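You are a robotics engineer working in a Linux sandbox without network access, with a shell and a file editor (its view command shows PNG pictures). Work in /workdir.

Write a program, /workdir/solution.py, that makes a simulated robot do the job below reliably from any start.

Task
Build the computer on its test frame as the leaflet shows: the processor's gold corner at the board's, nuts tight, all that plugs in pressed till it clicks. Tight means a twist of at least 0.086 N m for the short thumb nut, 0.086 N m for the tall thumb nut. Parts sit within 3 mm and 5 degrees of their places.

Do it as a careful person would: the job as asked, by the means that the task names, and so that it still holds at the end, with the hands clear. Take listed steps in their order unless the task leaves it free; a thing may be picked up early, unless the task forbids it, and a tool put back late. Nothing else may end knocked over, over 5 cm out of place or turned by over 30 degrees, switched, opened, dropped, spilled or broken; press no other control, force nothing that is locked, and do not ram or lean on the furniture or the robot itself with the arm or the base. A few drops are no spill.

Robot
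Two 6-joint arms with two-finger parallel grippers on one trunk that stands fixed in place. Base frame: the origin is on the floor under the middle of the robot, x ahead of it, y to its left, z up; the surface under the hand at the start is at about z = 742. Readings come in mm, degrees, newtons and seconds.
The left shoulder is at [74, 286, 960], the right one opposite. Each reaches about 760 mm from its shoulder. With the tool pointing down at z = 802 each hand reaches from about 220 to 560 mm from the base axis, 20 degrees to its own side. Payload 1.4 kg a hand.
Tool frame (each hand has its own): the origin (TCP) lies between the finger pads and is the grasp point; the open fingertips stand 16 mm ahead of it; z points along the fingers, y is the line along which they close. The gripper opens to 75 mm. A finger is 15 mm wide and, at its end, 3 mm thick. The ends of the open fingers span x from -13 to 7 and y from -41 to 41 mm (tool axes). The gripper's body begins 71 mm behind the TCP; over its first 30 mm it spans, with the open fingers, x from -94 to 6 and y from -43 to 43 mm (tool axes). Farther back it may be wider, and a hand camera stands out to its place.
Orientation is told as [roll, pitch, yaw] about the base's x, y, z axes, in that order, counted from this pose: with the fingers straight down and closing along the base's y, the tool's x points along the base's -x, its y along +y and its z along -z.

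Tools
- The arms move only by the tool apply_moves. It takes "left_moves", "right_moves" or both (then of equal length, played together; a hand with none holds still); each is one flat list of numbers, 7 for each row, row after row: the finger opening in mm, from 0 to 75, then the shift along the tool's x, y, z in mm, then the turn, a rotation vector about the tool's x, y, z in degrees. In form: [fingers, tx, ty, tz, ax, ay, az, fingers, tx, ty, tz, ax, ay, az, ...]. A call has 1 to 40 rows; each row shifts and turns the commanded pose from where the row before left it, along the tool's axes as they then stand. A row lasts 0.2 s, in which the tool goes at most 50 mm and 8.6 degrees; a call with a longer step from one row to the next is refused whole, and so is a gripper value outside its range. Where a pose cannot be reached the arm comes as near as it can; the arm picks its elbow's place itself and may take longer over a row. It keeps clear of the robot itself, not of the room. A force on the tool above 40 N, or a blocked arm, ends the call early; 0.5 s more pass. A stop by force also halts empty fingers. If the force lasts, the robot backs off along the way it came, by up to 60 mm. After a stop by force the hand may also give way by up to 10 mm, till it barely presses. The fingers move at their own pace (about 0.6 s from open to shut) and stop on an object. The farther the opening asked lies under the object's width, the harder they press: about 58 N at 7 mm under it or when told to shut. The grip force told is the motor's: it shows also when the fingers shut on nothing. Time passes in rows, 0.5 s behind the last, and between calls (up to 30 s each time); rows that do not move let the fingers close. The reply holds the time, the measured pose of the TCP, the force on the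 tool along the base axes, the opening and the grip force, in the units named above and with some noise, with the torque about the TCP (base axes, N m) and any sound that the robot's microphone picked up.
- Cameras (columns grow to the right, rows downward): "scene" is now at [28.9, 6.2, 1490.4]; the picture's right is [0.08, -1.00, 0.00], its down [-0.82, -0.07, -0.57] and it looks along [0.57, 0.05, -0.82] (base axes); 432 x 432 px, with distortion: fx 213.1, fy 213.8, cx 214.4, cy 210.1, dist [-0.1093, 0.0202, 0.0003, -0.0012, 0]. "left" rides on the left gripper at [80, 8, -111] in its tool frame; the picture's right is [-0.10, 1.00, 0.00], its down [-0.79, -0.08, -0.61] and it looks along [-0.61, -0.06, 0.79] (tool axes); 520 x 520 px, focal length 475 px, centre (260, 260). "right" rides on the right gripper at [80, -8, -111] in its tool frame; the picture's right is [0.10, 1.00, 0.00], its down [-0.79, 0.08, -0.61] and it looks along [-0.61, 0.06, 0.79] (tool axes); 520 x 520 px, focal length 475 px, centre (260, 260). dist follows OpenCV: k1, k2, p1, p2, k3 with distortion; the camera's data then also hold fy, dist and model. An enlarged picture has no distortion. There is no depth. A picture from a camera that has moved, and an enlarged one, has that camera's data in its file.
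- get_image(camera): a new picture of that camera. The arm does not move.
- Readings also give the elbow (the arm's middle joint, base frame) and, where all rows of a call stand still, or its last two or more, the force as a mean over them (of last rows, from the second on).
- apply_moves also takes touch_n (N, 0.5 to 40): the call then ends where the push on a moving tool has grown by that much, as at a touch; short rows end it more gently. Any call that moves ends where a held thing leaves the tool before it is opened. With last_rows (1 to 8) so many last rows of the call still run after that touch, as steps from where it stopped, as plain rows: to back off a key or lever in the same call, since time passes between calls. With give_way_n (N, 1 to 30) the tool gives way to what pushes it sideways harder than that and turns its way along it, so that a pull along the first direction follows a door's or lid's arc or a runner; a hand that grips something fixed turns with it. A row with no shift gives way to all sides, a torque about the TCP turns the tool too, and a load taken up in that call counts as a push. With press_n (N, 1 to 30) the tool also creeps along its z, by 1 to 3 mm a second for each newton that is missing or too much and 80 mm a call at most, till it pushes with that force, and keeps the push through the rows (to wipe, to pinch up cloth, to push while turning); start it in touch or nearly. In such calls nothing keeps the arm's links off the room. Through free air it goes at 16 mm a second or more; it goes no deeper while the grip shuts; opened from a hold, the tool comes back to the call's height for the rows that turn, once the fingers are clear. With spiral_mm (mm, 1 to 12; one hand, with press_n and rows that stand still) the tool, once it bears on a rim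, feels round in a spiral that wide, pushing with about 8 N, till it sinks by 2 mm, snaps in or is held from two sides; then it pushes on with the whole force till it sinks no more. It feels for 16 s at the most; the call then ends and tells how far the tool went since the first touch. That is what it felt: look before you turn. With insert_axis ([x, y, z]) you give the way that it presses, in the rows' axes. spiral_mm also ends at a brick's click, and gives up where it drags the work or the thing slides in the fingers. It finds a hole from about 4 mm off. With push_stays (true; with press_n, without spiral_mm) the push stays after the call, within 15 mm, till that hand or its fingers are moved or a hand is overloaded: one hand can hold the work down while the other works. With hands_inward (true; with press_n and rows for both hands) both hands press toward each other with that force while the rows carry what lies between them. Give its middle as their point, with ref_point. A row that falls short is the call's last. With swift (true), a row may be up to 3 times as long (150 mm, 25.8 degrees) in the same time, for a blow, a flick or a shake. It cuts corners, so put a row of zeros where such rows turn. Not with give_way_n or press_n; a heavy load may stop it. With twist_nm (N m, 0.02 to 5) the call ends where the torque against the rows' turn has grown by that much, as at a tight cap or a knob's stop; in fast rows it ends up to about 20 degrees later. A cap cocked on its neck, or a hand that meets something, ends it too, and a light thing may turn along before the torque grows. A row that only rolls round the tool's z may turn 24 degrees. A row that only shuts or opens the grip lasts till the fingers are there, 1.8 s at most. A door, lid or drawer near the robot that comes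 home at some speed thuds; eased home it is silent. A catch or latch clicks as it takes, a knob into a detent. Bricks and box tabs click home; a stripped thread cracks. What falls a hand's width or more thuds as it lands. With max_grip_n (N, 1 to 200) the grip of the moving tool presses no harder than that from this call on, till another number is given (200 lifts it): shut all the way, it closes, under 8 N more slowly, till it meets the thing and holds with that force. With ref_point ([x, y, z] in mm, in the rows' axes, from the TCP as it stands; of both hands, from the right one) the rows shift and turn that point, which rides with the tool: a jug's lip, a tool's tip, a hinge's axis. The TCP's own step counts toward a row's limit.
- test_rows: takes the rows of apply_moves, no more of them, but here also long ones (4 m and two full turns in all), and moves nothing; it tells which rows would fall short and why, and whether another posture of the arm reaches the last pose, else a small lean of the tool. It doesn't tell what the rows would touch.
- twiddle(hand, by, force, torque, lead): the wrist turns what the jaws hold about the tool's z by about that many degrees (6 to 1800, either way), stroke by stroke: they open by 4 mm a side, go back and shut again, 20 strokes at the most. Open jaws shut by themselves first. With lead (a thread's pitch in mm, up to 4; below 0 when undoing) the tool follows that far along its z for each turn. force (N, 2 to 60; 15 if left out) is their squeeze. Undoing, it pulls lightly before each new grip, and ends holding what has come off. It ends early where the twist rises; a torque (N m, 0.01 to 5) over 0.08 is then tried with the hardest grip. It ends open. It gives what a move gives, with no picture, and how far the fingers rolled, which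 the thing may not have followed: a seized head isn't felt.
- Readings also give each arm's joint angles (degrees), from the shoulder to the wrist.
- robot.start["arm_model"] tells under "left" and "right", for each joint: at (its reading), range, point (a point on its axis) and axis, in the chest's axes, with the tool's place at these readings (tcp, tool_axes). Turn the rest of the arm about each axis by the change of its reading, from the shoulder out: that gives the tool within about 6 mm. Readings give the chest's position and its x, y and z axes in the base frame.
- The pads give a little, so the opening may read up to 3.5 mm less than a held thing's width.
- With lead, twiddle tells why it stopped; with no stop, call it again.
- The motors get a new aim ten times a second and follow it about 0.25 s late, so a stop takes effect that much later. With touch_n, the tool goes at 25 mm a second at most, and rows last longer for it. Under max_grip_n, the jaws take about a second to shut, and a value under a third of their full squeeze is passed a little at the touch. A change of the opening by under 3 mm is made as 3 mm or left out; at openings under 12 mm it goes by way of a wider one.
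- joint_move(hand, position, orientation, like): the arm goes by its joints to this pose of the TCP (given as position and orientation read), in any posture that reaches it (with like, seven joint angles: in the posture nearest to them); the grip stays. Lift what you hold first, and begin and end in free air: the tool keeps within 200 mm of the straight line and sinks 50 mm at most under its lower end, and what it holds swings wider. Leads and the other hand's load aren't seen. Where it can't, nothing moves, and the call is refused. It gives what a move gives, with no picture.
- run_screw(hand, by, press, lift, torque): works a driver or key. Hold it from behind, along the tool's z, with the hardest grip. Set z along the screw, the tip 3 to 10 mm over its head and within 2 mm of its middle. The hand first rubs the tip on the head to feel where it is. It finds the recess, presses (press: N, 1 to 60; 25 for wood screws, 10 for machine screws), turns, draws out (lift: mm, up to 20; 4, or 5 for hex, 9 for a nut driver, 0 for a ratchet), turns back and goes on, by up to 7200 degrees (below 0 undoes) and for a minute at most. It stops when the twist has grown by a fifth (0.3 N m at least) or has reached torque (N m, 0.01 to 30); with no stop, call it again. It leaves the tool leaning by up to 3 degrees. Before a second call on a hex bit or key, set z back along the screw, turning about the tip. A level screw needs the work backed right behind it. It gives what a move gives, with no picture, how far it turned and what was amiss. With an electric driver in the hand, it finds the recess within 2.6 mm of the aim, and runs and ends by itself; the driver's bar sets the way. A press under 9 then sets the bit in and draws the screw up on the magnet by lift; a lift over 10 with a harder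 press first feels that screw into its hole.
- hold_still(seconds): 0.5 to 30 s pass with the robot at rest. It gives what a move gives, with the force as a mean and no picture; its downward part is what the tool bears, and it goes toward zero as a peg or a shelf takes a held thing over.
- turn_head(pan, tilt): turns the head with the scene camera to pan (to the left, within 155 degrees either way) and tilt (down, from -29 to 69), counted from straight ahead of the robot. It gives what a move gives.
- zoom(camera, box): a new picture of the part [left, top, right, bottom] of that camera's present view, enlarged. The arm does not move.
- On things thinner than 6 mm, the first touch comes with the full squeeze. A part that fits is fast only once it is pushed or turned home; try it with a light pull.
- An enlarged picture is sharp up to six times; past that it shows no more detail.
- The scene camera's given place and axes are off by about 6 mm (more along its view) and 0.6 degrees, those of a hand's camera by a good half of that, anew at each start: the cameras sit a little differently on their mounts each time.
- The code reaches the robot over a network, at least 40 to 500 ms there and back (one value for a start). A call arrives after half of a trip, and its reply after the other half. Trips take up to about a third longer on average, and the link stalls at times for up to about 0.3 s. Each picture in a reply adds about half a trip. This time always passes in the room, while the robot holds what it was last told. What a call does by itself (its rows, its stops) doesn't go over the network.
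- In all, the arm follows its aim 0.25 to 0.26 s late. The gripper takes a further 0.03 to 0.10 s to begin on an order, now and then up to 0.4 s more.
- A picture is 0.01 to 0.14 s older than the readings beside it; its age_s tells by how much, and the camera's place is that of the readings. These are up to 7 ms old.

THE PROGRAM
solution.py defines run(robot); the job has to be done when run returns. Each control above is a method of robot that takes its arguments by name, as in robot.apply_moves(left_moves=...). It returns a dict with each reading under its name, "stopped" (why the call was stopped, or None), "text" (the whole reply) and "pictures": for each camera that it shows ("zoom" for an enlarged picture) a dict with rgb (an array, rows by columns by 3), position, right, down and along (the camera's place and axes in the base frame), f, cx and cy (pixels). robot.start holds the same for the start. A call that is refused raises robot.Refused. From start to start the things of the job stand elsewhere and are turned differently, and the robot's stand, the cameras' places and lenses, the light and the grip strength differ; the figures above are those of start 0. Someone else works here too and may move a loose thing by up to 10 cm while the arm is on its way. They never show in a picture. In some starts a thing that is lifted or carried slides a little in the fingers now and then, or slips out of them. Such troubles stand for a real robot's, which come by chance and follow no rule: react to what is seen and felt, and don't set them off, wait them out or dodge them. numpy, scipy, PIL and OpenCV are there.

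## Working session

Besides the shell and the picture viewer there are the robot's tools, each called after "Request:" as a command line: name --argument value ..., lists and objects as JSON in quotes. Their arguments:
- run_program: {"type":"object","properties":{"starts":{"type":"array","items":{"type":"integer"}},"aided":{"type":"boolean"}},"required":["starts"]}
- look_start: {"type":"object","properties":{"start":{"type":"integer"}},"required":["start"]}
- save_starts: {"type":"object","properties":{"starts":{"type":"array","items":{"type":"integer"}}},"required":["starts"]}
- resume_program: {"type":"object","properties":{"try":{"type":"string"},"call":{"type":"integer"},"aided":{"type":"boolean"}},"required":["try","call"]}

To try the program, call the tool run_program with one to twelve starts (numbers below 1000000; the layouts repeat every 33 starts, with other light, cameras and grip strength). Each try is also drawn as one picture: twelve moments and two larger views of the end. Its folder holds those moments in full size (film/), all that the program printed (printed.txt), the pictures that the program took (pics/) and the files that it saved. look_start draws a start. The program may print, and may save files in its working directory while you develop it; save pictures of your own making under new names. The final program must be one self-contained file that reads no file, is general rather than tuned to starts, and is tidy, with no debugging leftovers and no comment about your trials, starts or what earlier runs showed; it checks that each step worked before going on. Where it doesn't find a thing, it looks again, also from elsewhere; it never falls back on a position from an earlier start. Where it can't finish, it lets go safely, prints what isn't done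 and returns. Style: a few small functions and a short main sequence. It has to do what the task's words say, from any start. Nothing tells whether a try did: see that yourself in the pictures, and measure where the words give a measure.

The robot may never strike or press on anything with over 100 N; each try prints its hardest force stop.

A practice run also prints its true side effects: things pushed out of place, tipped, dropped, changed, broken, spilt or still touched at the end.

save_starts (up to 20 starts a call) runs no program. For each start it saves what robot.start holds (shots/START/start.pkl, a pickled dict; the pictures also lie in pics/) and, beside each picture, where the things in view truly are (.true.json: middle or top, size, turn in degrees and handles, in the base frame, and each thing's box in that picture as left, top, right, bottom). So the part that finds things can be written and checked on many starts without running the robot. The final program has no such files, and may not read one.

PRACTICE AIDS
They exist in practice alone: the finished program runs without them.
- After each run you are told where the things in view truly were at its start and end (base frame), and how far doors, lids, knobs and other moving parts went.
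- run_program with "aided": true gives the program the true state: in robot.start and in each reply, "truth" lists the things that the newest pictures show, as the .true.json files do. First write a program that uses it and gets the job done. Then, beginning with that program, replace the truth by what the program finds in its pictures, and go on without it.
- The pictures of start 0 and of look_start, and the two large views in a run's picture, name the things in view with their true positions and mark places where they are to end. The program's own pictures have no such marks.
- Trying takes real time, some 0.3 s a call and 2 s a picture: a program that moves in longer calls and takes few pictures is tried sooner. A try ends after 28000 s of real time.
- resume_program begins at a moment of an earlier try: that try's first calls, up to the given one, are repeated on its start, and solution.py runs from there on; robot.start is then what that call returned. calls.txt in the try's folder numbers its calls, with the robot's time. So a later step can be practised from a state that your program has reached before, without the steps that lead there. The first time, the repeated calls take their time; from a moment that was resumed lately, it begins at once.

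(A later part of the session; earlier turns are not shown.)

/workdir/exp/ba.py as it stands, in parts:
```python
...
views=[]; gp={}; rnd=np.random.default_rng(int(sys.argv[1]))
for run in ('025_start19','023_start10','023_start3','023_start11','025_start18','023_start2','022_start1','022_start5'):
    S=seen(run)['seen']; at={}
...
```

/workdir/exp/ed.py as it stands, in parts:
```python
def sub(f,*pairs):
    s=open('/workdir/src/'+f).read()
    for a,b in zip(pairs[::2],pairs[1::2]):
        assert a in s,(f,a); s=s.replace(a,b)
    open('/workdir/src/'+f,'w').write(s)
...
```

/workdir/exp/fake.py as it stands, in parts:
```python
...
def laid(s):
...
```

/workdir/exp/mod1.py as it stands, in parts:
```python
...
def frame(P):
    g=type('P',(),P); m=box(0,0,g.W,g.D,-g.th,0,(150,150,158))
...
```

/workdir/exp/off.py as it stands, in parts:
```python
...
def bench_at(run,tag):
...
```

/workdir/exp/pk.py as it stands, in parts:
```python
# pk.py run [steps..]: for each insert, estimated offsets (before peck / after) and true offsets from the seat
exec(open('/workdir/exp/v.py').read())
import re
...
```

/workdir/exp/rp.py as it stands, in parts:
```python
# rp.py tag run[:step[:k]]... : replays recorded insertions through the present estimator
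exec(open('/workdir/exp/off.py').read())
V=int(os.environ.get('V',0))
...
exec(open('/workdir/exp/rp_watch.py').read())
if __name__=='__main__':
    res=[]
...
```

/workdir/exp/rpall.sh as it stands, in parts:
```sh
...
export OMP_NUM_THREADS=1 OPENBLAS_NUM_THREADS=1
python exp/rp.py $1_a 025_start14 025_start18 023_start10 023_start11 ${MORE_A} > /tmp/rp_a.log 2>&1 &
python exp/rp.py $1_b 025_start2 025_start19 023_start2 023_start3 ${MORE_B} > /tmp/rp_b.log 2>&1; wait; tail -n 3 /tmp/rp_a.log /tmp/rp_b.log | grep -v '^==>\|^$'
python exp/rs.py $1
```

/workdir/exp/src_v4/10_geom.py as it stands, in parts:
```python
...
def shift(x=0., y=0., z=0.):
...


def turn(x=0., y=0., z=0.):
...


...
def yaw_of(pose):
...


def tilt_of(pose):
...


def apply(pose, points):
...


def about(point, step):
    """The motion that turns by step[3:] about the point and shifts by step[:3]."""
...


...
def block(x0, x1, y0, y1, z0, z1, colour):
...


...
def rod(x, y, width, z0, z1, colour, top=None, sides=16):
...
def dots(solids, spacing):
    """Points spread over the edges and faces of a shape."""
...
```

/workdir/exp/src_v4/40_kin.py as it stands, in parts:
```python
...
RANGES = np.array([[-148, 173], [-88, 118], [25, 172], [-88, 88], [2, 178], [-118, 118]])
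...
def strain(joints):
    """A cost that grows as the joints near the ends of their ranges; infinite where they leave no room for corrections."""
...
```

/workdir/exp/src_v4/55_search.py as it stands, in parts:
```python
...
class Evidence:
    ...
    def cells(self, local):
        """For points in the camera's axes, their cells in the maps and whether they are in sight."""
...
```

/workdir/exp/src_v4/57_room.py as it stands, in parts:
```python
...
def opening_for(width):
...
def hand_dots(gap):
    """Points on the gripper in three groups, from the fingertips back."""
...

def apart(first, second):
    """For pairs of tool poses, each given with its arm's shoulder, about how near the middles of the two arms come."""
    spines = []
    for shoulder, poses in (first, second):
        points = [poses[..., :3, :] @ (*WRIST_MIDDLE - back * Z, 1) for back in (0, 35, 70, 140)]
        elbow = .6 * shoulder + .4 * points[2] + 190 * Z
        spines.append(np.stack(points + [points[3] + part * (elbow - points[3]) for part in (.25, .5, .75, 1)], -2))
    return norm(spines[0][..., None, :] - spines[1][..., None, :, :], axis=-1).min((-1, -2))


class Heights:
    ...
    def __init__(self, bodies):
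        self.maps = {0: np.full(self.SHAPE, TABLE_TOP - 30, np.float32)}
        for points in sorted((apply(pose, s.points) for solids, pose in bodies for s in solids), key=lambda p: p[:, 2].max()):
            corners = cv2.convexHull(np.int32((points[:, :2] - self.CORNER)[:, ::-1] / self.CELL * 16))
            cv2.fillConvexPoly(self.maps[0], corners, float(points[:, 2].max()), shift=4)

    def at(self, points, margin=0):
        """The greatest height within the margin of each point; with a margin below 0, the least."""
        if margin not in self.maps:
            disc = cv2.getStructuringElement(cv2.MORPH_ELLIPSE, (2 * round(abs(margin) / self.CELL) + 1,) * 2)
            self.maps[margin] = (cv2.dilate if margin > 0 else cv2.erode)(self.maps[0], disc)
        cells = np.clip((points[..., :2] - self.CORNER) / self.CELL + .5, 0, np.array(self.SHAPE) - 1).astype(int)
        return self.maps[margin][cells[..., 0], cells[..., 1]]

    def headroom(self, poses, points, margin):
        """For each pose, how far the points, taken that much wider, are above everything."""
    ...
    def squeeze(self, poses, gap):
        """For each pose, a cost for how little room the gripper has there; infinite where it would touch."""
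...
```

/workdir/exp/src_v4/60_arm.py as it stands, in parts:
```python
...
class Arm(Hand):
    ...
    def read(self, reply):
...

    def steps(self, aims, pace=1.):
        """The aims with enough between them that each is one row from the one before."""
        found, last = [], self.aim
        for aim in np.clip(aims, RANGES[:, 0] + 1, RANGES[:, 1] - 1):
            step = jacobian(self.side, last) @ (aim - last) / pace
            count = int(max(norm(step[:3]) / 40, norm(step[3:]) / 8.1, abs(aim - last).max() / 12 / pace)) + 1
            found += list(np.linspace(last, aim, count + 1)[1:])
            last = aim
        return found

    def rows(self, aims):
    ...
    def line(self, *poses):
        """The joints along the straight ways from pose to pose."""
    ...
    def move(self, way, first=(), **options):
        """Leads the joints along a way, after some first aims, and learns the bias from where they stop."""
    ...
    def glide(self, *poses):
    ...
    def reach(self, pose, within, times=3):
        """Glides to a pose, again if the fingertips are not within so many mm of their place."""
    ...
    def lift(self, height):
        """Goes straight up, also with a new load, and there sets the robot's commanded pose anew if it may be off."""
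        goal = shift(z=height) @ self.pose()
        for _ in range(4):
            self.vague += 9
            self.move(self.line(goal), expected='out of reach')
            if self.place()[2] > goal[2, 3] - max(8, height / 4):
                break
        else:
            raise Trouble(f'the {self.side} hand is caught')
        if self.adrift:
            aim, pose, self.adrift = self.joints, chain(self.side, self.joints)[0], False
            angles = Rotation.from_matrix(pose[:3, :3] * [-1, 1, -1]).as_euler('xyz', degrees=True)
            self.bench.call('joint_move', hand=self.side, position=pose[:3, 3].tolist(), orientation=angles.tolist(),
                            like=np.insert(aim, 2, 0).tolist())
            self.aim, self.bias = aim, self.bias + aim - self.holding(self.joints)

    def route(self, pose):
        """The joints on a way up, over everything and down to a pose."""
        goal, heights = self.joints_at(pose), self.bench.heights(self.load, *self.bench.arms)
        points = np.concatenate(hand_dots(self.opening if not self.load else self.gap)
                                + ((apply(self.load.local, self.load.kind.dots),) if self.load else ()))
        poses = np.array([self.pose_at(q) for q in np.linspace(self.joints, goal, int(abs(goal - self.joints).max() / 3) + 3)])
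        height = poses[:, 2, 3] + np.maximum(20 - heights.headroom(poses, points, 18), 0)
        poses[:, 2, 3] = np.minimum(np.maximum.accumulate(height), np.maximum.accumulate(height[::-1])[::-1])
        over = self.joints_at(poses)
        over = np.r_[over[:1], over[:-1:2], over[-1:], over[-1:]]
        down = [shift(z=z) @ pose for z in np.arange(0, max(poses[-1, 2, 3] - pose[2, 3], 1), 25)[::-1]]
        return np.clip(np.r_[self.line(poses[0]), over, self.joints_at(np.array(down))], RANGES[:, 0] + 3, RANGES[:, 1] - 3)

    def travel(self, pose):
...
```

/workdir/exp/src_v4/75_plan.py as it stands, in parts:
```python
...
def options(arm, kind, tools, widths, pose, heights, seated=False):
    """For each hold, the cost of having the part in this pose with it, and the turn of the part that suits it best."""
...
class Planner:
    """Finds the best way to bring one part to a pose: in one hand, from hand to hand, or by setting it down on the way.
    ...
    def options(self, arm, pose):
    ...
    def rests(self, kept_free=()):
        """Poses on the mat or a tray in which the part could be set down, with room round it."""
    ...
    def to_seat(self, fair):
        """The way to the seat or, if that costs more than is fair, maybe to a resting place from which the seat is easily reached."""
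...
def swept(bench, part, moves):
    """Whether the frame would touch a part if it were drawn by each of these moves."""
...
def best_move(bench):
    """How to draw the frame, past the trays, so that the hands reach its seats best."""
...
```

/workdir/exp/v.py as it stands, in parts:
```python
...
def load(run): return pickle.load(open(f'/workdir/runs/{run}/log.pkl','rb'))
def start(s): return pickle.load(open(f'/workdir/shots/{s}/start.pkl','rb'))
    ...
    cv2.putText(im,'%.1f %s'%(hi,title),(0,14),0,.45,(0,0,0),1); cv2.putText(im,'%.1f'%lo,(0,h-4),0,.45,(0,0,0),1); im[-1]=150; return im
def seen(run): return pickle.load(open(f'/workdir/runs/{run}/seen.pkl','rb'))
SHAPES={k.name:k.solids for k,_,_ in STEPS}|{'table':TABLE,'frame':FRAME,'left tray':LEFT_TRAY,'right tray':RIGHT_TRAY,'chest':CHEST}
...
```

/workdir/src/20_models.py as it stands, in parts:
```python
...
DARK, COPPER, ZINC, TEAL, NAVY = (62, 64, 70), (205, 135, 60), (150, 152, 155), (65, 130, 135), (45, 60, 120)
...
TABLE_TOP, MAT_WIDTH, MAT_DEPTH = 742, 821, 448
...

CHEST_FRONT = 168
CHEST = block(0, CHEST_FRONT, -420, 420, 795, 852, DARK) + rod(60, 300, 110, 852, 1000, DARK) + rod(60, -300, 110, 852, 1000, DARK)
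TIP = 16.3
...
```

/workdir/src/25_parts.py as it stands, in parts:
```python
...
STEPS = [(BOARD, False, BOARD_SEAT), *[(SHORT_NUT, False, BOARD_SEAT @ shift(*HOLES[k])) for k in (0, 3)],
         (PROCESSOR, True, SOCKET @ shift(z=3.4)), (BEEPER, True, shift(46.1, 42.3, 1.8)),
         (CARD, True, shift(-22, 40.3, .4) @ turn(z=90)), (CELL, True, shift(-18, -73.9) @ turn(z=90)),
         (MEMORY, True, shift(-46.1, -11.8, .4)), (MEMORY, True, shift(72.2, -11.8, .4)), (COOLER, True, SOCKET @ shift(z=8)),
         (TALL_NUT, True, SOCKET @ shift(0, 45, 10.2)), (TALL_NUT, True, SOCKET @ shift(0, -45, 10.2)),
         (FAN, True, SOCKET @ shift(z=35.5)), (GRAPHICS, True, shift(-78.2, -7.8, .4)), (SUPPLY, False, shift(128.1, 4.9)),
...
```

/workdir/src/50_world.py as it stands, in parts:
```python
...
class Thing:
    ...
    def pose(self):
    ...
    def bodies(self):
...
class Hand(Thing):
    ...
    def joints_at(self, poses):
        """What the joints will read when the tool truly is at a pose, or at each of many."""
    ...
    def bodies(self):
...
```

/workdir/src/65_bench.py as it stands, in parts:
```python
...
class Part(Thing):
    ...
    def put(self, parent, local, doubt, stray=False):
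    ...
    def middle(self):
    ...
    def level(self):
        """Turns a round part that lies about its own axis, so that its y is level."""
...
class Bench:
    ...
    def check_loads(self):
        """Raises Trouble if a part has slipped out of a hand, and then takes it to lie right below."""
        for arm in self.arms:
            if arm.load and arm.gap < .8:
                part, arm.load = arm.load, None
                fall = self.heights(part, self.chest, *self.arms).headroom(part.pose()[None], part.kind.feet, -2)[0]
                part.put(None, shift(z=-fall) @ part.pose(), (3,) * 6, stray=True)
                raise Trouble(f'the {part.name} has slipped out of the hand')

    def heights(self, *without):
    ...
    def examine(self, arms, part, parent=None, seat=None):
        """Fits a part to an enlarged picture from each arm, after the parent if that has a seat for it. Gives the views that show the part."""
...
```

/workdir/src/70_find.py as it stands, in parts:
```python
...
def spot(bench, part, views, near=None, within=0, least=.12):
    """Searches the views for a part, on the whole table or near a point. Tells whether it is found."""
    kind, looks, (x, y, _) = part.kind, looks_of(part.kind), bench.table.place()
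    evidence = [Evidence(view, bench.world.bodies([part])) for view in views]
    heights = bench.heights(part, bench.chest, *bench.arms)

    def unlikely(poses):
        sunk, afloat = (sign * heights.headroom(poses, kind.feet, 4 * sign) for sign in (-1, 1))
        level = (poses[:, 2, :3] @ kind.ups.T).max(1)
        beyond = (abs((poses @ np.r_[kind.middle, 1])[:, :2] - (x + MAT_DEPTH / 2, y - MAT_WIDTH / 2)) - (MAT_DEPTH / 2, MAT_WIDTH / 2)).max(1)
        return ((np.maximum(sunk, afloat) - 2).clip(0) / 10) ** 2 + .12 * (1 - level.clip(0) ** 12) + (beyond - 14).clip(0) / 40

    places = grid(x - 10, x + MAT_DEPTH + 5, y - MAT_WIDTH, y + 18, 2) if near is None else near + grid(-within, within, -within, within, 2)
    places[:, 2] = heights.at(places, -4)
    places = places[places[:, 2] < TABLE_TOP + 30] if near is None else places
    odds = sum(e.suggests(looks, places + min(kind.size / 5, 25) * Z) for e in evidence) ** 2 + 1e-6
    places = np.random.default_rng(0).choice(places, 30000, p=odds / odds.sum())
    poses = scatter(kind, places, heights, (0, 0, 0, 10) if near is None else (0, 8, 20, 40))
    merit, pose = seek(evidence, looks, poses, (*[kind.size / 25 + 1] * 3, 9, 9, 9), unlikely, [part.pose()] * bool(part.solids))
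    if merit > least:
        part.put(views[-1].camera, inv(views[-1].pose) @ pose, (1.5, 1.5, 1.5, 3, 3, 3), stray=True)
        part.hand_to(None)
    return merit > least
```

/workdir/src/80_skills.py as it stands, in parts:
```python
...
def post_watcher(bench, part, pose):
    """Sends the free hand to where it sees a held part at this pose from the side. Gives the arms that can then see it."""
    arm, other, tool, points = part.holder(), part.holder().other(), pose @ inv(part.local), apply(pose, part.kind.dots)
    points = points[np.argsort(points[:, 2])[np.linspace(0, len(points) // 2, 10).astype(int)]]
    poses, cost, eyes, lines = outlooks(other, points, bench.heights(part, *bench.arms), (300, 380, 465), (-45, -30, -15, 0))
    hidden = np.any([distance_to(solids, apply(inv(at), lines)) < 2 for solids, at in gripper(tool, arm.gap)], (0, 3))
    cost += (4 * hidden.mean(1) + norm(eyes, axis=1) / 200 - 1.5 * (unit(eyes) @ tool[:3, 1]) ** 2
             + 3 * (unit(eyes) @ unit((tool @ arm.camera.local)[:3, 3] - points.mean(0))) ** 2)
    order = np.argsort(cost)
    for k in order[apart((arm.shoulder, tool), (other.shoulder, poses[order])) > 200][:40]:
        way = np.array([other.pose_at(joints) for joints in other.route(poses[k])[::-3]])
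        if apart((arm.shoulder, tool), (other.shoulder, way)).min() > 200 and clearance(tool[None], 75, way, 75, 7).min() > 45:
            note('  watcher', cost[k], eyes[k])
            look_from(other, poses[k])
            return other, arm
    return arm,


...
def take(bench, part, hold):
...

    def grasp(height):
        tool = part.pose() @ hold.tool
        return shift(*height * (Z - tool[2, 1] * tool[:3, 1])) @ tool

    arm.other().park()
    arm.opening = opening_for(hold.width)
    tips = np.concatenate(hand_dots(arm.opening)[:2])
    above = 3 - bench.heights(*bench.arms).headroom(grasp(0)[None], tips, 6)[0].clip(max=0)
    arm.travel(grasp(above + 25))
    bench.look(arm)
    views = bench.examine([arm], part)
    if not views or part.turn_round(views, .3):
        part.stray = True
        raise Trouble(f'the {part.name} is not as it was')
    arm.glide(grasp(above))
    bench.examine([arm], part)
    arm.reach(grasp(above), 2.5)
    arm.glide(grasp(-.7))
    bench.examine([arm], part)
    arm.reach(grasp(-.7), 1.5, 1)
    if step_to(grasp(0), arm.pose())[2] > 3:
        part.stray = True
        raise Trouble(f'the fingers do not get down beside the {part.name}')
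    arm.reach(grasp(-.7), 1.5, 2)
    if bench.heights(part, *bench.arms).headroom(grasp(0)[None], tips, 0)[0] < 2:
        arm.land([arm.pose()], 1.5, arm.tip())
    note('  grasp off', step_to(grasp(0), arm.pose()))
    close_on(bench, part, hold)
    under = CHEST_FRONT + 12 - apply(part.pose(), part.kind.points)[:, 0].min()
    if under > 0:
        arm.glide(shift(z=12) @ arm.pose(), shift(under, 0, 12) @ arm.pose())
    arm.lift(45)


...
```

View /tmp/m.png

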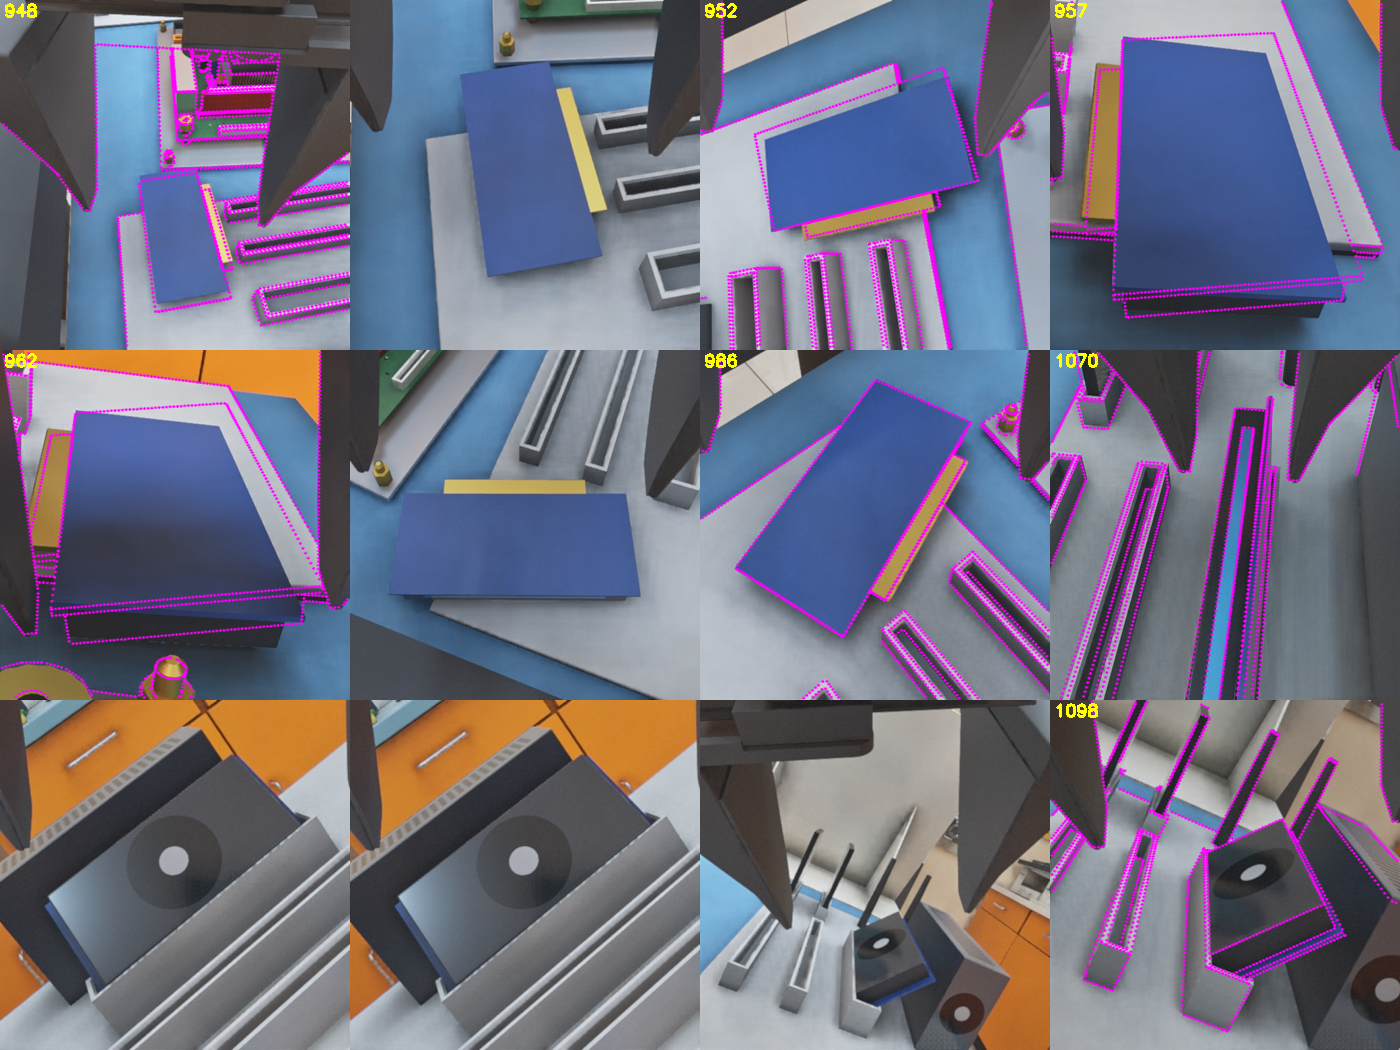

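```bash
cd /workdir && cp -r src exp/src_v5 && cat > /tmp/e.py <<'EOF'
exec(open('exp/ed.py').read())
sub('20_models.py',
"CHEST_FRONT = 168\nCHEST = block(0, CHEST_FRONT, -420, 420, 795, 852, DARK) + rod(60, 300, 110, 852, 1000, DARK) + rod(60, -300, 110, 852, 1000, DARK)",
"# The robot's chest overhangs the table; the fingertips may go under it as long as they stay below a height.\nCHEST_FRONT, CHEST_TOP, UNDER_CHEST = 168, 852, 772\nCHEST = block(0, CHEST_FRONT, -420, 420, 795, CHEST_TOP, DARK) + sum((rod(60, y, 138, CHEST_TOP, 1000, DARK) for y in (-300, 300)), [])")
sub('57_room.py',
"for solids, pose in bodies for s in solids), key=lambda p: p[:, 2].max()):",
"for solids, pose in bodies for s in solids if s is not CHEST[0]), key=lambda p: p[:, 2].max()):",
"        return self.maps[margin][cells[..., 0], cells[..., 1]]",
"        chest = (points[..., 0] < CHEST_FRONT + margin) & (points[..., 2] > UNDER_CHEST) & (abs(points[..., 1]) < 425) & (margin > 0)\n        return np.maximum(self.maps[margin][cells[..., 0], cells[..., 1]], chest * np.float32(CHEST_TOP))",
"def apart(first, second):",
'''def way_out(points):
    """The shift that brings all of these points out from under the chest."""
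    return shift(x=np.max(CHEST_FRONT + 6 - points[points[:, 2] < 795, 0], initial=0))


def apart(first, second):''')
sub('60_arm.py',
"""        goal = shift(z=height) @ self.pose()
        for _ in range(4):""",
"""        out = way_out(apply(self.pose(), self.dots()))
        if out[0, 3] > 2:
            self.move(self.line(shift(z=10) @ self.pose(), shift(z=10) @ out @ self.pose()), expected='out of reach')
        goal = shift(z=height) @ self.pose()
        for _ in range(4):""",
"""        points = np.concatenate(hand_dots(self.opening if not self.load else self.gap)
                                + ((apply(self.load.local, self.load.kind.dots),) if self.load else ()))
""","",
"heights.headroom(poses, points, 18), 0)","heights.headroom(poses, self.dots(), 18), 0)",
"    def steps(self, aims, pace=1.):",
'''    def dots(self):
        """Points on the gripper and on its load."""
        if not self.load:
            return np.concatenate(hand_dots(self.opening))
        return np.concatenate([*hand_dots(self.gap), apply(self.load.local, self.load.kind.dots)])

    def steps(self, aims, pace=1.):''')
sub('65_bench.py',"self.heights(part, self.chest, *self.arms)","self.heights(part, *self.arms)")
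sub('70_find.py',"bench.heights(part, bench.chest, *bench.arms)","bench.heights(part, *bench.arms)")
sub('80_skills.py',
"""    above = 3 - bench.heights(*bench.arms).headroom(grasp(0)[None], tips, 6)[0].clip(max=0)
    arm.travel(grasp(above + 25))""",
"""    out = way_out(apply(grasp(0), tips))
    above = 3 - bench.heights(*bench.arms).headroom(np.array([grasp(0), out @ grasp(0)]), tips, 6, chest=False).min().clip(max=0)
    arm.travel(out @ grasp(above + 25))""",
"""    arm.glide(grasp(above))
    bench.examine([arm], part)
    arm.reach(grasp(above), 2.5)
    arm.glide(grasp(-.7))""",
"""    arm.glide(out @ grasp(above))
    bench.examine([arm], part)
    arm.reach(out @ grasp(above), 2.5)
    arm.glide(grasp(above), grasp(-.7))""",
"""    under = CHEST_FRONT + 12 - apply(part.pose(), part.kind.points)[:, 0].min()
    if under > 0:
        arm.glide(shift(z=12) @ arm.pose(), shift(under, 0, 12) @ arm.pose())
""","")
EOF
python /tmp/e.py; grep -n "chest" src/*.py | grep -v "^src/20"
```

```text
src/57_room.py:20:    """The shift that brings all of these points out from under the chest."""
src/57_room.py:51:        chest = (points[..., 0] < CHEST_FRONT + margin) & (points[..., 2] > UNDER_CHEST) & (abs(points[..., 1]) < 425) & (margin > 0)
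src/57_room.py:52:        return np.maximum(self.maps[margin][cells[..., 0], cells[..., 1]], chest * np.float32(CHEST_TOP))
src/65_bench.py:50:        self.chest, self.parts = Thing(self.world, 'chest', CHEST), []
src/80_skills.py:133:    above = 3 - bench.heights(*bench.arms).headroom(np.array([grasp(0), out @ grasp(0)]), tips, 6, chest=False).min().clip(max=0)
```

```bash
cd /workdir && cat > /tmp/e.py <<'EOF'
exec(open('exp/ed.py').read())
sub('57_room.py',
" & (abs(points[..., 1]) < 425) & (margin > 0)\n        return np.maximum(self.maps[margin][cells[..., 0], cells[..., 1]], chest * np.float32(CHEST_TOP))",
" & (abs(points[..., 1]) < 425)\n        return np.maximum(self.maps[margin][cells[..., 0], cells[..., 1]], chest * self.chest)",
"        self.maps = {0: np.full(self.SHAPE, TABLE_TOP - 30, np.float32)}",
"        self.maps = {0: np.full(self.SHAPE, TABLE_TOP - 30, np.float32)}\n        self.chest = np.float32(CHEST_TOP * any(solids is CHEST for solids, _ in bodies))")
sub('65_bench.py',"fall = self.heights(part, *self.arms)","fall = self.heights(part, self.chest, *self.arms)")
sub('70_find.py',"heights = bench.heights(part, *bench.arms)","heights = bench.heights(part, bench.chest, *bench.arms)")
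sub('80_skills.py',"bench.heights(*bench.arms).headroom(np.array([grasp(0), out @ grasp(0)]), tips, 6, chest=False)","bench.heights(bench.chest, *bench.arms).headroom(np.array([grasp(0), out @ grasp(0)]), tips, 6)",
"if bench.heights(part, *bench.arms).headroom(grasp(0)[None], tips, 0)[0] < 2:","if bench.heights(part, bench.chest, *bench.arms).headroom(grasp(0)[None], tips, 0)[0] < 2:")
EOF
python /tmp/e.py; cat > exp/t_noway.py <<'EOF'
# planning at the moment of a recorded failure
exec(open('/workdir/exp/off.py').read())
def at(run,step,call):
    b=bench_at(run,str(step)); S=pickle.load(open(f'runs/{run}/seen.pkl','rb'))['seen']; kind,onb,seat=STEPS[step]
    part=next(p for p in b.parts if p.kind is kind and not p.fitted); e=[e for e in S if e['name']==kind.name and e['call']<=call][-1]
    part.put(None,e['pose'],(1,)*6); part.level(); return b,part,(b.board if onb else b.frame).pose()@seat
def report(b,part,goal):
    t=time.time(); P=Planner(b,part,goal); w=P.to_seat(10)
    print(part.name,part.middle().round(),'start',[(np.isfinite(P.options(a,P.start)[0]).sum(),P.options(a,P.start)[0].min().round(1)) for a in b.arms],'seat',[P.options(a,goal)[0].min().round(1) for a in b.arms],'way %.1f'%w.cost,[(h.arm.side,h.width,round(180-tilt_of(part.pose()@h.tool))) for h in w.holds or []],None if w.goal is None else w.goal[:3,3].round(),'%.0fs'%(time.time()-t)); return P
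if __name__=='__main__':
    for c in (('025_start18',2,202),('025_start2',2,267),('025_start2',13,986),('025_start14',13,1098)): report(*at(*c))
EOF
python exp/t_noway.py
```

```text
short thumb nut [178. 292. 751.] start [(np.int64(0), np.float64(inf)), (np.int64(0), np.float64(inf))] seat [np.float64(0.5), np.float64(0.5)] way inf [('left', np.int64(16), 90)] [300. -41. 764.] 8s
short thumb nut [184. 320. 755.] start [(np.int64(0), np.float64(inf)), (np.int64(0), np.float64(inf))] seat [np.float64(0.8), np.float64(0.8)] way inf [('left', np.int64(16), 90)] [451.  18. 763.] 6s
graphics card [ 250. -200.  751.] start [(np.int64(0), np.float64(inf)), (np.int64(0), np.float64(inf))] seat [np.float64(1.1), np.float64(0.6)] way inf [('left', np.float64(14.5), 90)] [369. -97. 764.] 3s
graphics card [ 522. -300.  785.] start [(np.int64(0), np.float64(inf)), (np.int64(0), np.float64(inf))] seat [np.float64(inf), np.float64(3.1)] way inf [('left', np.float64(14.5), 68)] [578.  15. 764.] 2s
```

```bash
cd /workdir && cat > /tmp/a.py <<'EOF'
__name__='x'
exec(open('/workdir/exp/t_noway.py').read())
np.set_printoptions(precision=1,suppress=True,linewidth=200)
def why(b,part,arm):
    P=Planner(b,part); H=P.heights; poses=(P.start@part.kind.turns[:,None]@P.tools); W=np.tile(P.widths,len(poses)); poses=poses.reshape(-1,4,4)
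    k=(poses[:,2,2]<-.4)&(abs(poses[:,2,1])<.8); poses,W=poses[k],W[k]; rows=[]
    for p,w in zip(poses,W):
        q=arm.joints_at(p); q2=arm.joints_at(shift(z=50)@p); st=max(strain(q),strain(q2))
        hs=[min(H.headroom(p[None],hand_dots(g)[i],m)[0] for g in (opening_for(w),w))-l for i,(m,l) in enumerate(((1.3,.4),(2.5,2),(4,4)))]
        rows.append((min(hs),st,w,180-tilt_of(p),abs(p[2,1]),hs,q,q2,H.squeeze(p[None],opening_for(w))[0]))
    print(part.name,len(rows),'fit',sum(r[0]>0 for r in rows),'reach',sum(np.isfinite(r[1]) for r in rows))
    for r in sorted([r for r in rows if r[0]>0],key=lambda r:-np.minimum(np.minimum(r[6],r[7])-RANGES[:,0],RANGES[:,1]-np.maximum(r[6],r[7])).min())[:4]: print('  fits',np.array(r[:5]),np.array(r[5]),r[6],r[7],r[8])
    for r in sorted([r for r in rows if np.isfinite(r[1])],key=lambda r:-r[0])[:4]: print('  reach',np.array(r[:5]),np.array(r[5]),r[6])
for c,a in ((('025_start18',2,202),0),(('025_start2',2,267),0),(('025_start2',13,986),1),(('025_start2',13,986),0),(('025_start14',13,1098),1)):
    b,part,goal=at(*c); why(b,part,b.arms[a])
EOF
python /tmp/a.py
```

```text
short thumb nut 4800 fit 10 reach 2674
  fits [ 1.3  0.2 10.  30.4  0.5] [ 1.3 13.5 18.8] [  5.8  27.8 138.1  41.4  77.7 -60.4] [  5.7  16.9 136.2  54.1  77.7 -60.4] 1.2457542687654495
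  fits [ 1.3  0.2 10.  30.4  0.5] [ 1.3 13.5 18.8] [  5.8  27.8 138.1  41.4  77.7 -60.4] [  5.7  16.9 136.2  54.1  77.7 -60.4] 1.2457542687654495
  fits [ 0.7  0.2 10.  31.5  0.5] [ 0.7 11.1 12.7] [  9.4  30.3 136.   43.   80.2 -57.7] [  9.3  19.5 134.5  55.2  80.3 -57.7] 1.445899885892868
  fits [ 0.7  0.2 10.  31.5  0.5] [ 0.7 11.1 12.7] [  9.4  30.3 136.   43.   80.2 -57.7] [  9.3  19.5 134.5  55.2  80.3 -57.7] 1.445899885892868
  reach [ 1.8  0.2 10.  30.   0.5] [ 1.8 15.8  4.2] [  2.   25.7 140.   40.   75.1 -63.3]
  reach [ 1.8  0.2 10.  30.   0.5] [ 1.8 15.8  4.2] [  2.   25.7 140.   40.   75.1 -63.3]
  reach [ 1.3  0.2 10.  30.4  0.5] [ 1.3 13.5 18.8] [  5.8  27.8 138.1  41.4  77.7 -60.4]
  reach [ 1.3  0.2 10.  30.4  0.5] [ 1.3 13.5 18.8] [  5.8  27.8 138.1  41.4  77.7 -60.4]
short thumb nut 4800 fit 1 reach 2931
  fits [ 0. inf 20. 45.  0.] [ 1.5 19.7  0. ] [ -4.1  32.4 130.9  64.9  93.4 178.7] [ -4.1  22.6 129.4  76.2  93.4 178.7] 2.690746159851551
  reach [-0.3  0.2 10.  30.   0.5] [-0.3  8.  12.1] [  8.8  28.1 135.5  49.6  85.9 -80.7]
  reach [-0.3  0.2 10.  30.   0.5] [-0.3  8.  12.1] [  8.8  28.1 135.5  49.6  85.9 -80.7]
  reach [-0.8  0.2 10.  30.4  0.5] [-0.8 11.3 11.3] [  4.8  27.4 135.6  50.   82.9 -84.1]
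  reach [-0.8  0.2 10.  30.4  0.5] [-0.8 11.3 11.3] [  4.8  27.4 135.6  50.   82.9 -84.1]
graphics card 286 fit 0 reach 215
  reach [-0.5  0.4 60.   4.3  0. ] [-0.5 11.7 12.2] [  4.3  10.2 150.4  16.5  93.7  77.2]
  reach [-1.1  0.5 60.   9.   0. ] [-1.1 16.7 46. ] [  8.7   8.9 151.3  16.2  98.8  81.4]
  reach [-1.4  0.5 60.  11.4  0. ] [-1.4 16.7 11.6] [ 15.2   8.8 151.2  19.1  79.2 -92.1]
  reach [-1.7  0.5 60.  13.9  0. ] [-1.7 23.7 48.6] [ 13.2   8.3 151.8  16.4 104.   85.9]
graphics card 286 fit 0 reach 56
  reach [-5.2  0.5 60.  28.9  0. ] [-5.2 17.6 33.3] [69.7 68.2 48.8 36.8 91.3 -0.7]
  reach [-5.6  0.2 60.  33.9  0. ] [-5.6 15.9 29.9] [69.7 62.6 62.1 24.1 91.2 -0.8]
  reach [-9.5  0.6 60.  28.9  0. ] [-9.5 13.2 28.9] [69.7 69.5 47.2 37.1 91.3 -0.7]
  reach [-13.1   0.7  60.   28.9   0. ] [-13.1   9.7  34.7] [69.7 70.6 45.8 37.3 91.3 -0.7]
graphics card 760 fit 0 reach 189
  reach [-16.5   0.1  60.   52.8   0.8] [-16.5   1.5  21.8] [ 19.   45.5  99.8  23.2 140.6   7.4]
  reach [-16.6   0.1  60.   51.5   0.8] [-16.6   2.5  18.6] [ 18.4  49.4  91.6  34.7 139.8  12.7]
  reach [-16.7   0.1  60.   54.3   0.8] [-16.7   4.1  22.2] [ 19.9  41.8 107.5  12.2 141.    2.4]
  reach [-16.8   0.1  60.   50.6   0.8] [-16.8   4.1  21.9] [ 18.1  53.7  82.5  46.9 138.7  18.2]
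```

```bash
cd /workdir && for r in runs/02[1-5]*; do echo "$r $(tail -n1 $r/trace.txt | cut -d' ' -f1) steps=$(grep -c ' STEP ' $r/trace.txt) | $(grep -h 'slipped out\|FAILED' $r/trace.txt | sed 's/ t[0-9]* TROUBLE the//; s/ has slipped out of the hand/ SLIP/; s/ t[0-9]* FAILED/ F/' | cut -c1-42 | tr '\n' ';')"; done; python -c "import mujoco" ; python -c "import pybullet"
```

```text
runs/021_start0 1940 steps=19 | 1773 F 14 the power supply is not in sight;1939 F 18 there is no place for the aerial;
runs/021_start4 1649 steps=18 | 1541 F 14 the power supply is not in sight;1648 F 17 a pose was out of reach;
runs/021_start7 781 steps=7 | 628 F 3 the processor is not in sight;780 F 6 there is no place for the coin cel;
runs/021_start9 2355 steps=20 | 192 F 1 the fingers missed the short thumb;515 F 3 the processor is not in sight;937 F 9 the finned cooler is not in sight;1775 F 14 the power supply is not in sight;1930 F 15 the solid state drive is not in ;2352 F 19 the aerial is not in sight;
runs/022_start1 1523 steps=21 | 1308 F 14 the power supply did not go into;
runs/022_start11 328 steps=2 | 327 F 0 the main board is not as it was;
runs/022_start3 283 steps=2 | 282 F 0 the main board is not as it was;
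runs/022_start5 1777 steps=21 | 1606 F 14 the power supply did not go into;
runs/023_start10 1261 steps=21 | 
runs/023_start11 1354 steps=21 | 
runs/023_start2 1280 steps=21 | 307 F 2 no way is free to take the short t;966 F 13 the graphics card is not seen in ;
runs/023_start3 1367 steps=21 | 
runs/024_start12 143 steps=1 | 
runs/024_start13 144 steps=1 | 
runs/024_start14 111 steps=1 | 
runs/024_start15 167 steps=1 | 
runs/024_start16 122 steps=1 | 
runs/024_start17 202 steps=1 | 
runs/024_start18 190 steps=1 | 
runs/024_start19 221 steps=1 | 
runs/025_start14 1577 steps=21 | 132 short thumb nut SLIP;433 processor SLIP;1076 graphics card SLIP;1156 F 13 no way is free to take the graph;
runs/025_start18 1339 steps=21 | 274 F 2 no way is free to take the short t;
runs/025_start19 1127 steps=21 | 
runs/025_start2 1628 steps=21 | 330 F 2 a pose was out of reach;1037 F 13 no way is free to take the graph;1357 F 15 the solid state drive did not go;Traceback (most recent call last):
  File "<string>", line 1, in <module>
    import pybullet
ModuleNotFoundError: No module named 'pybullet'
```

```bash
cd /workdir && python -c "import mujoco; print(mujoco.__version__)"; cat >> /tmp/a.py <<'EOF'
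EOF
sed -i 's/^for c,a in .*/for c,a in (((\x27025_start18\x27,2,202),0),((\x27025_start2\x27,2,267),0)):/; s/k=(poses\[:,2,2\]<-.4)&(abs(poses\[:,2,1\])<.8)/k=(poses[:,2,2]<-.4)\&(W==20)/' /tmp/a.py; python /tmp/a.py
```

```text
3.10.0
short thumb nut 90 fit 0 reach 30
  reach [-11.3   0.2  20.   30.    0. ] [  5.   10.5 -11.3] [-14.1  33.1 135.7  39.3  83.   12.5]
  reach [-13.    0.2  20.   30.    0. ] [  3.3   8.8 -13. ] [-14.   33.4 136.   38.8  83.   12.5]
  reach [-14.7   0.2  20.   30.    0. ] [  1.6   7.  -14.7] [-14.   33.7 136.2  38.3  82.9  12.6]
  reach [-17.3   0.2  20.   30.    0. ] [ -1.    4.4 -17.3] [-13.9  34.1 136.5  37.4  82.9  12.7]
short thumb nut 90 fit 1 reach 25
  fits [ 0. inf 20. 45.  0.] [ 1.5 19.7  0. ] [ -4.1  32.4 130.9  64.9  93.4 178.7] [ -4.1  22.6 129.4  76.2  93.4 178.7] 2.690746159851551
  reach [-1.9  0.1 20.  30.   0. ] [ 3.  -1.9  3.4] [ -4.1  36.9 126.7  49.8  92.2  -1.8]
  reach [-6.1  0.1 20.  30.   0. ] [ 1.2 -6.1  1.7] [ -4.1  37.1 126.9  49.3  92.2  -1.8]
  reach [-23.9   0.1  20.   30.    0. ] [ -0.5 -12.2 -23.9] [ -4.1  37.3 127.2  48.8  92.2  -1.8]
  reach [-26.5   0.1  20.   30.    0. ] [ -3.1 -14.8 -26.5] [ -4.1  37.7 127.6  48.   92.2  -1.8]
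```

```bash
cd /workdir && grep -h -B4 "slipped out" runs/025_start14/trace.txt | grep -v ' ~ ' | cut -c1-150; grep -h -B2 "left the tool" runs/021_start9/trace.txt | cut -c1-120 | head -20; cat > exp/drop.py <<'EOF'
# poses in which my own models of the parts come to rest after a slip (rigid-body drop on my model of the bench)
import mujoco
exec(open('/workdir/exp/v.py').read()); exec(open('/workdir/exp/fake.py').read())
def bench_before(s,step):
    b=laid(s)
    for p in b.parts:
        if not p.solids: p.put(None,shift(330,150+25*b.parts.index(p)-400,900)@p.kind.rests[1],(1,)*6); p.solids=None
        elif p.stray:
            P=p.pose()
            if tilt_of(P)<25: P=shift(*P[:3,3])@turn(z=yaw_of(P))
            p.local=shift(z=-b.heights(p,b.chest,*b.arms).headroom(P[None],p.kind.feet,0)[0])@P; p.stray=False
    m=best_move(b)
    for p in b.parts:
        if p.solids and not p.parent and m.any() and swept(b,p,m[None])[0]: p.solids=None
    b.frame.local=shift(*m)@b.frame.local
    for i,(kind,onb,seat) in enumerate(STEPS[:step+1]):
        part=next(p for p in b.parts if p.kind is kind and not p.fitted); parent=b.board if onb else b.frame
        if i<step: part.put(parent,seat,(1,)*6); part.fitted=True
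    return b,part,parent.pose()@seat
def quat(P): return Rotation.from_matrix(P[:3,:3]).as_quat()[[3,0,1,2]]
def model(b,part,near):
    A=[];G=[];D=[]
    def mesh(p): A.append('<mesh name="m%d" vertex="%s"/>'%(len(A),' '.join('%.5f'%v for v in p.ravel()/1000))); return 'm%d'%(len(A)-1)
    for solids,pose in b.world.bodies([part,*b.arms]):
        for s in solids:
            p=apply(pose,s.points)
            if np.ptp(s.points,axis=0).min()>.6 and (p.min(0)[:2]<near[:2]+220).all() and (p.max(0)[:2]>near[:2]-220).all(): G.append('<geom type="mesh" mesh="%s"/>'%mesh(p))
    for s in part.kind.solids:
        if np.ptp(s.points,axis=0).min()>.6: D.append('<geom type="mesh" mesh="%s" density="2000"/>'%mesh(s.points))
    return mujoco.MjModel.from_xml_string('<mujoco><option timestep=".0005" integrator="implicitfast"/><default><geom condim="6" friction=".6 .0005 .0003" solref=".003 1"/></default><asset>%s</asset><worldbody>%s<body><freejoint/>%s</body></worldbody></mujoco>'%(''.join(A),''.join(G),''.join(D)))
def drop(m,P,v,w):
    d=mujoco.MjData(m); d.qpos[:]=np.r_[P[:3,3]/1000,quat(P)]; d.qvel[:]=np.r_[v,w]; mujoco.mj_step(m,d,3500)
    R=shift(*d.qpos[:3]*1000); R[:3,:3]=Rotation.from_quat(d.qpos[[4,5,6,3]]).as_matrix(); return R
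if __name__=='__main__':
    out=[]
    for s in map(int,sys.argv[2:]):
        rng=np.random.default_rng(s)
        for step in range(20):
            b,part,goal=bench_before(s,step)
            if not part.solids: continue
            P=part.pose()
            for k in range(3):
                f=rng.uniform(0,1)*(k==2); Q=shift(*f*(goal-P)[:3,3]*[1,1,0])@P; mid=apply(Q,part.kind.middle)
                Q=about(mid,np.r_[rng.normal(0,2,2),rng.uniform(15,50),rng.normal(0,5,3)])@Q
                if k==2: Q=shift(z=max(0,25-b.heights(part,*b.arms).headroom(Q[None],part.kind.dots,10)[0]))@Q
                R=drop(model(b,part,mid),Q,rng.normal(0,.03,3),rng.normal(0,1.5,3))
                if R[2,3]>720: out.append((s,step,k,R))
    pickle.dump(out,open(f'/workdir/exp/drops_{sys.argv[1]}.pkl','wb')); print(len(out))
EOF
export OMP_NUM_THREADS=1; time (python exp/drop.py a 0 2 4 6 8 & python exp/drop.py b 1 3 14 18 19; wait)
```

```text
130 t269    . apply l n4 p[319.  344.6 764.9] F[-3.9 -0.7  1.1] g21.3 left joints allow a turn about the tool's z of: [160.0, -80.0]
130 t269   grasp off [-1.8 -0.6 -2.6 -0.2  0.5  0.2]
131 t270    . apply l n1 p[319.4 343.9 764.6] F[-0.1 -0.1  0.9] g8.4 left joints allow a turn about the tool's z of: [160.0, -80.0]
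132 t271    . apply l n4 p[320.9 344.3 810.7] F[-0.5 -0.8 -3.8] g0.0 left joints allow a turn about the tool's z of: [160.0, -80.0] stopped in row 4 (
132 t271 TROUBLE the short thumb nut has slipped out of the hand
--
430 t820   grasp off [-0.   0.6 -0.7  0.  -0.1 -0.3]
431 t822    . apply l n1 p[356.9 205.6 771.2] F[ 0.3  0.7 -0.4] g36.2 left joints allow a turn about the tool's z of: [50.0, -190.0]
432 t824    . apply l n4 p[355.7 205.5 815.5] F[-0.2  0.2 -1. ] g37.5 left joints allow a turn about the tool's z of: [50.0, -190.0]
433 t824    . apply l n35 p[356.9 204.7 816.8] F[ 2.7 -0.7 -1.4] g0.0 left joints allow a turn about the tool's z of: [50.0, -190.0] stopped in row 1 
433 t824 TROUBLE the processor has slipped out of the hand
--
1074 t2034   grasp off [-0.6 -0.1 -0.2 -0.  -0.2 -0.3]
1075 t2035    . apply r n1 p[ 517.9 -290.   817.4] F[-1.6 -0.6  1.5] g14.0 right joints allow a turn about the tool's z of: [110.0, -120.0]
1076 t2037    . apply r n4 p[ 520.  -289.6  865.1] F[-0.3 -1.  -0.3] g0.0 right joints allow a turn about the tool's z of: [110.0, -120.0] stopped in 
1076 t2037 TROUBLE the graphics card has slipped out of the hand
818 t1828   grasp off [ 0.5 -0.2 -0.4  0.   0.  -0.1]
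819 t1829    . apply r n1 p[ 345.5 -311.1  780.8] F[0.  1.3 1.2] g57.4 right joints allow a turn about the tool's z of: 
820 t1831    . apply r n4 p[ 346.7 -311.9  825.6] F[-0.2  0.1  0.3] g0.0 right joints allow a turn about the tool's z of
820 t1831 TROUBLE stopped in row 4 (right hand): the held thing left the tool; the commanded pose is now the measured on
--
1789 t3778   grasp off [ 1.   1.8  1.3  0.2 -0.1  0.3]
1790 t3779    . apply r n1 p[ 651.4 -192.   846.1] F[ 1.3 -0.7 -1.1] g6.3 right joints allow a turn about the tool's z o
1791 t3781    . apply r n4 p[ 652.  -192.   879.4] F[3.7 0.8 1.5] g0.0 right joints allow a turn about the tool's z of: 
1791 t3781 TROUBLE stopped in row 4 (right hand): the held thing left the tool; the commanded pose is now the measured o
--
2015 t4302    . apply r n4 p[ 660.8 -302.1  890.3] F[-1.   0.3 -2.1] g6.6 right joints allow a turn about the tool's z o
2015 t4302   sag [ 1.7 -0.1  2.2  0.  -0.1 -0. ] [ 42.5   0.9  87.9  -0.2 -15.2   0.9]
2016 t4306    . apply r n23 p[639.4 -66.9 893.4] F[1.2 0.1 0. ] g0.0 right joints allow a turn about the tool's z of: [1
2016 t4306 TROUBLE stopped in row 12 (right hand): the held thing left the tool; the commanded pose is now the measured 
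280
291
real	1m50.764s
user	2m54.123s
sys	0m21.978s
```

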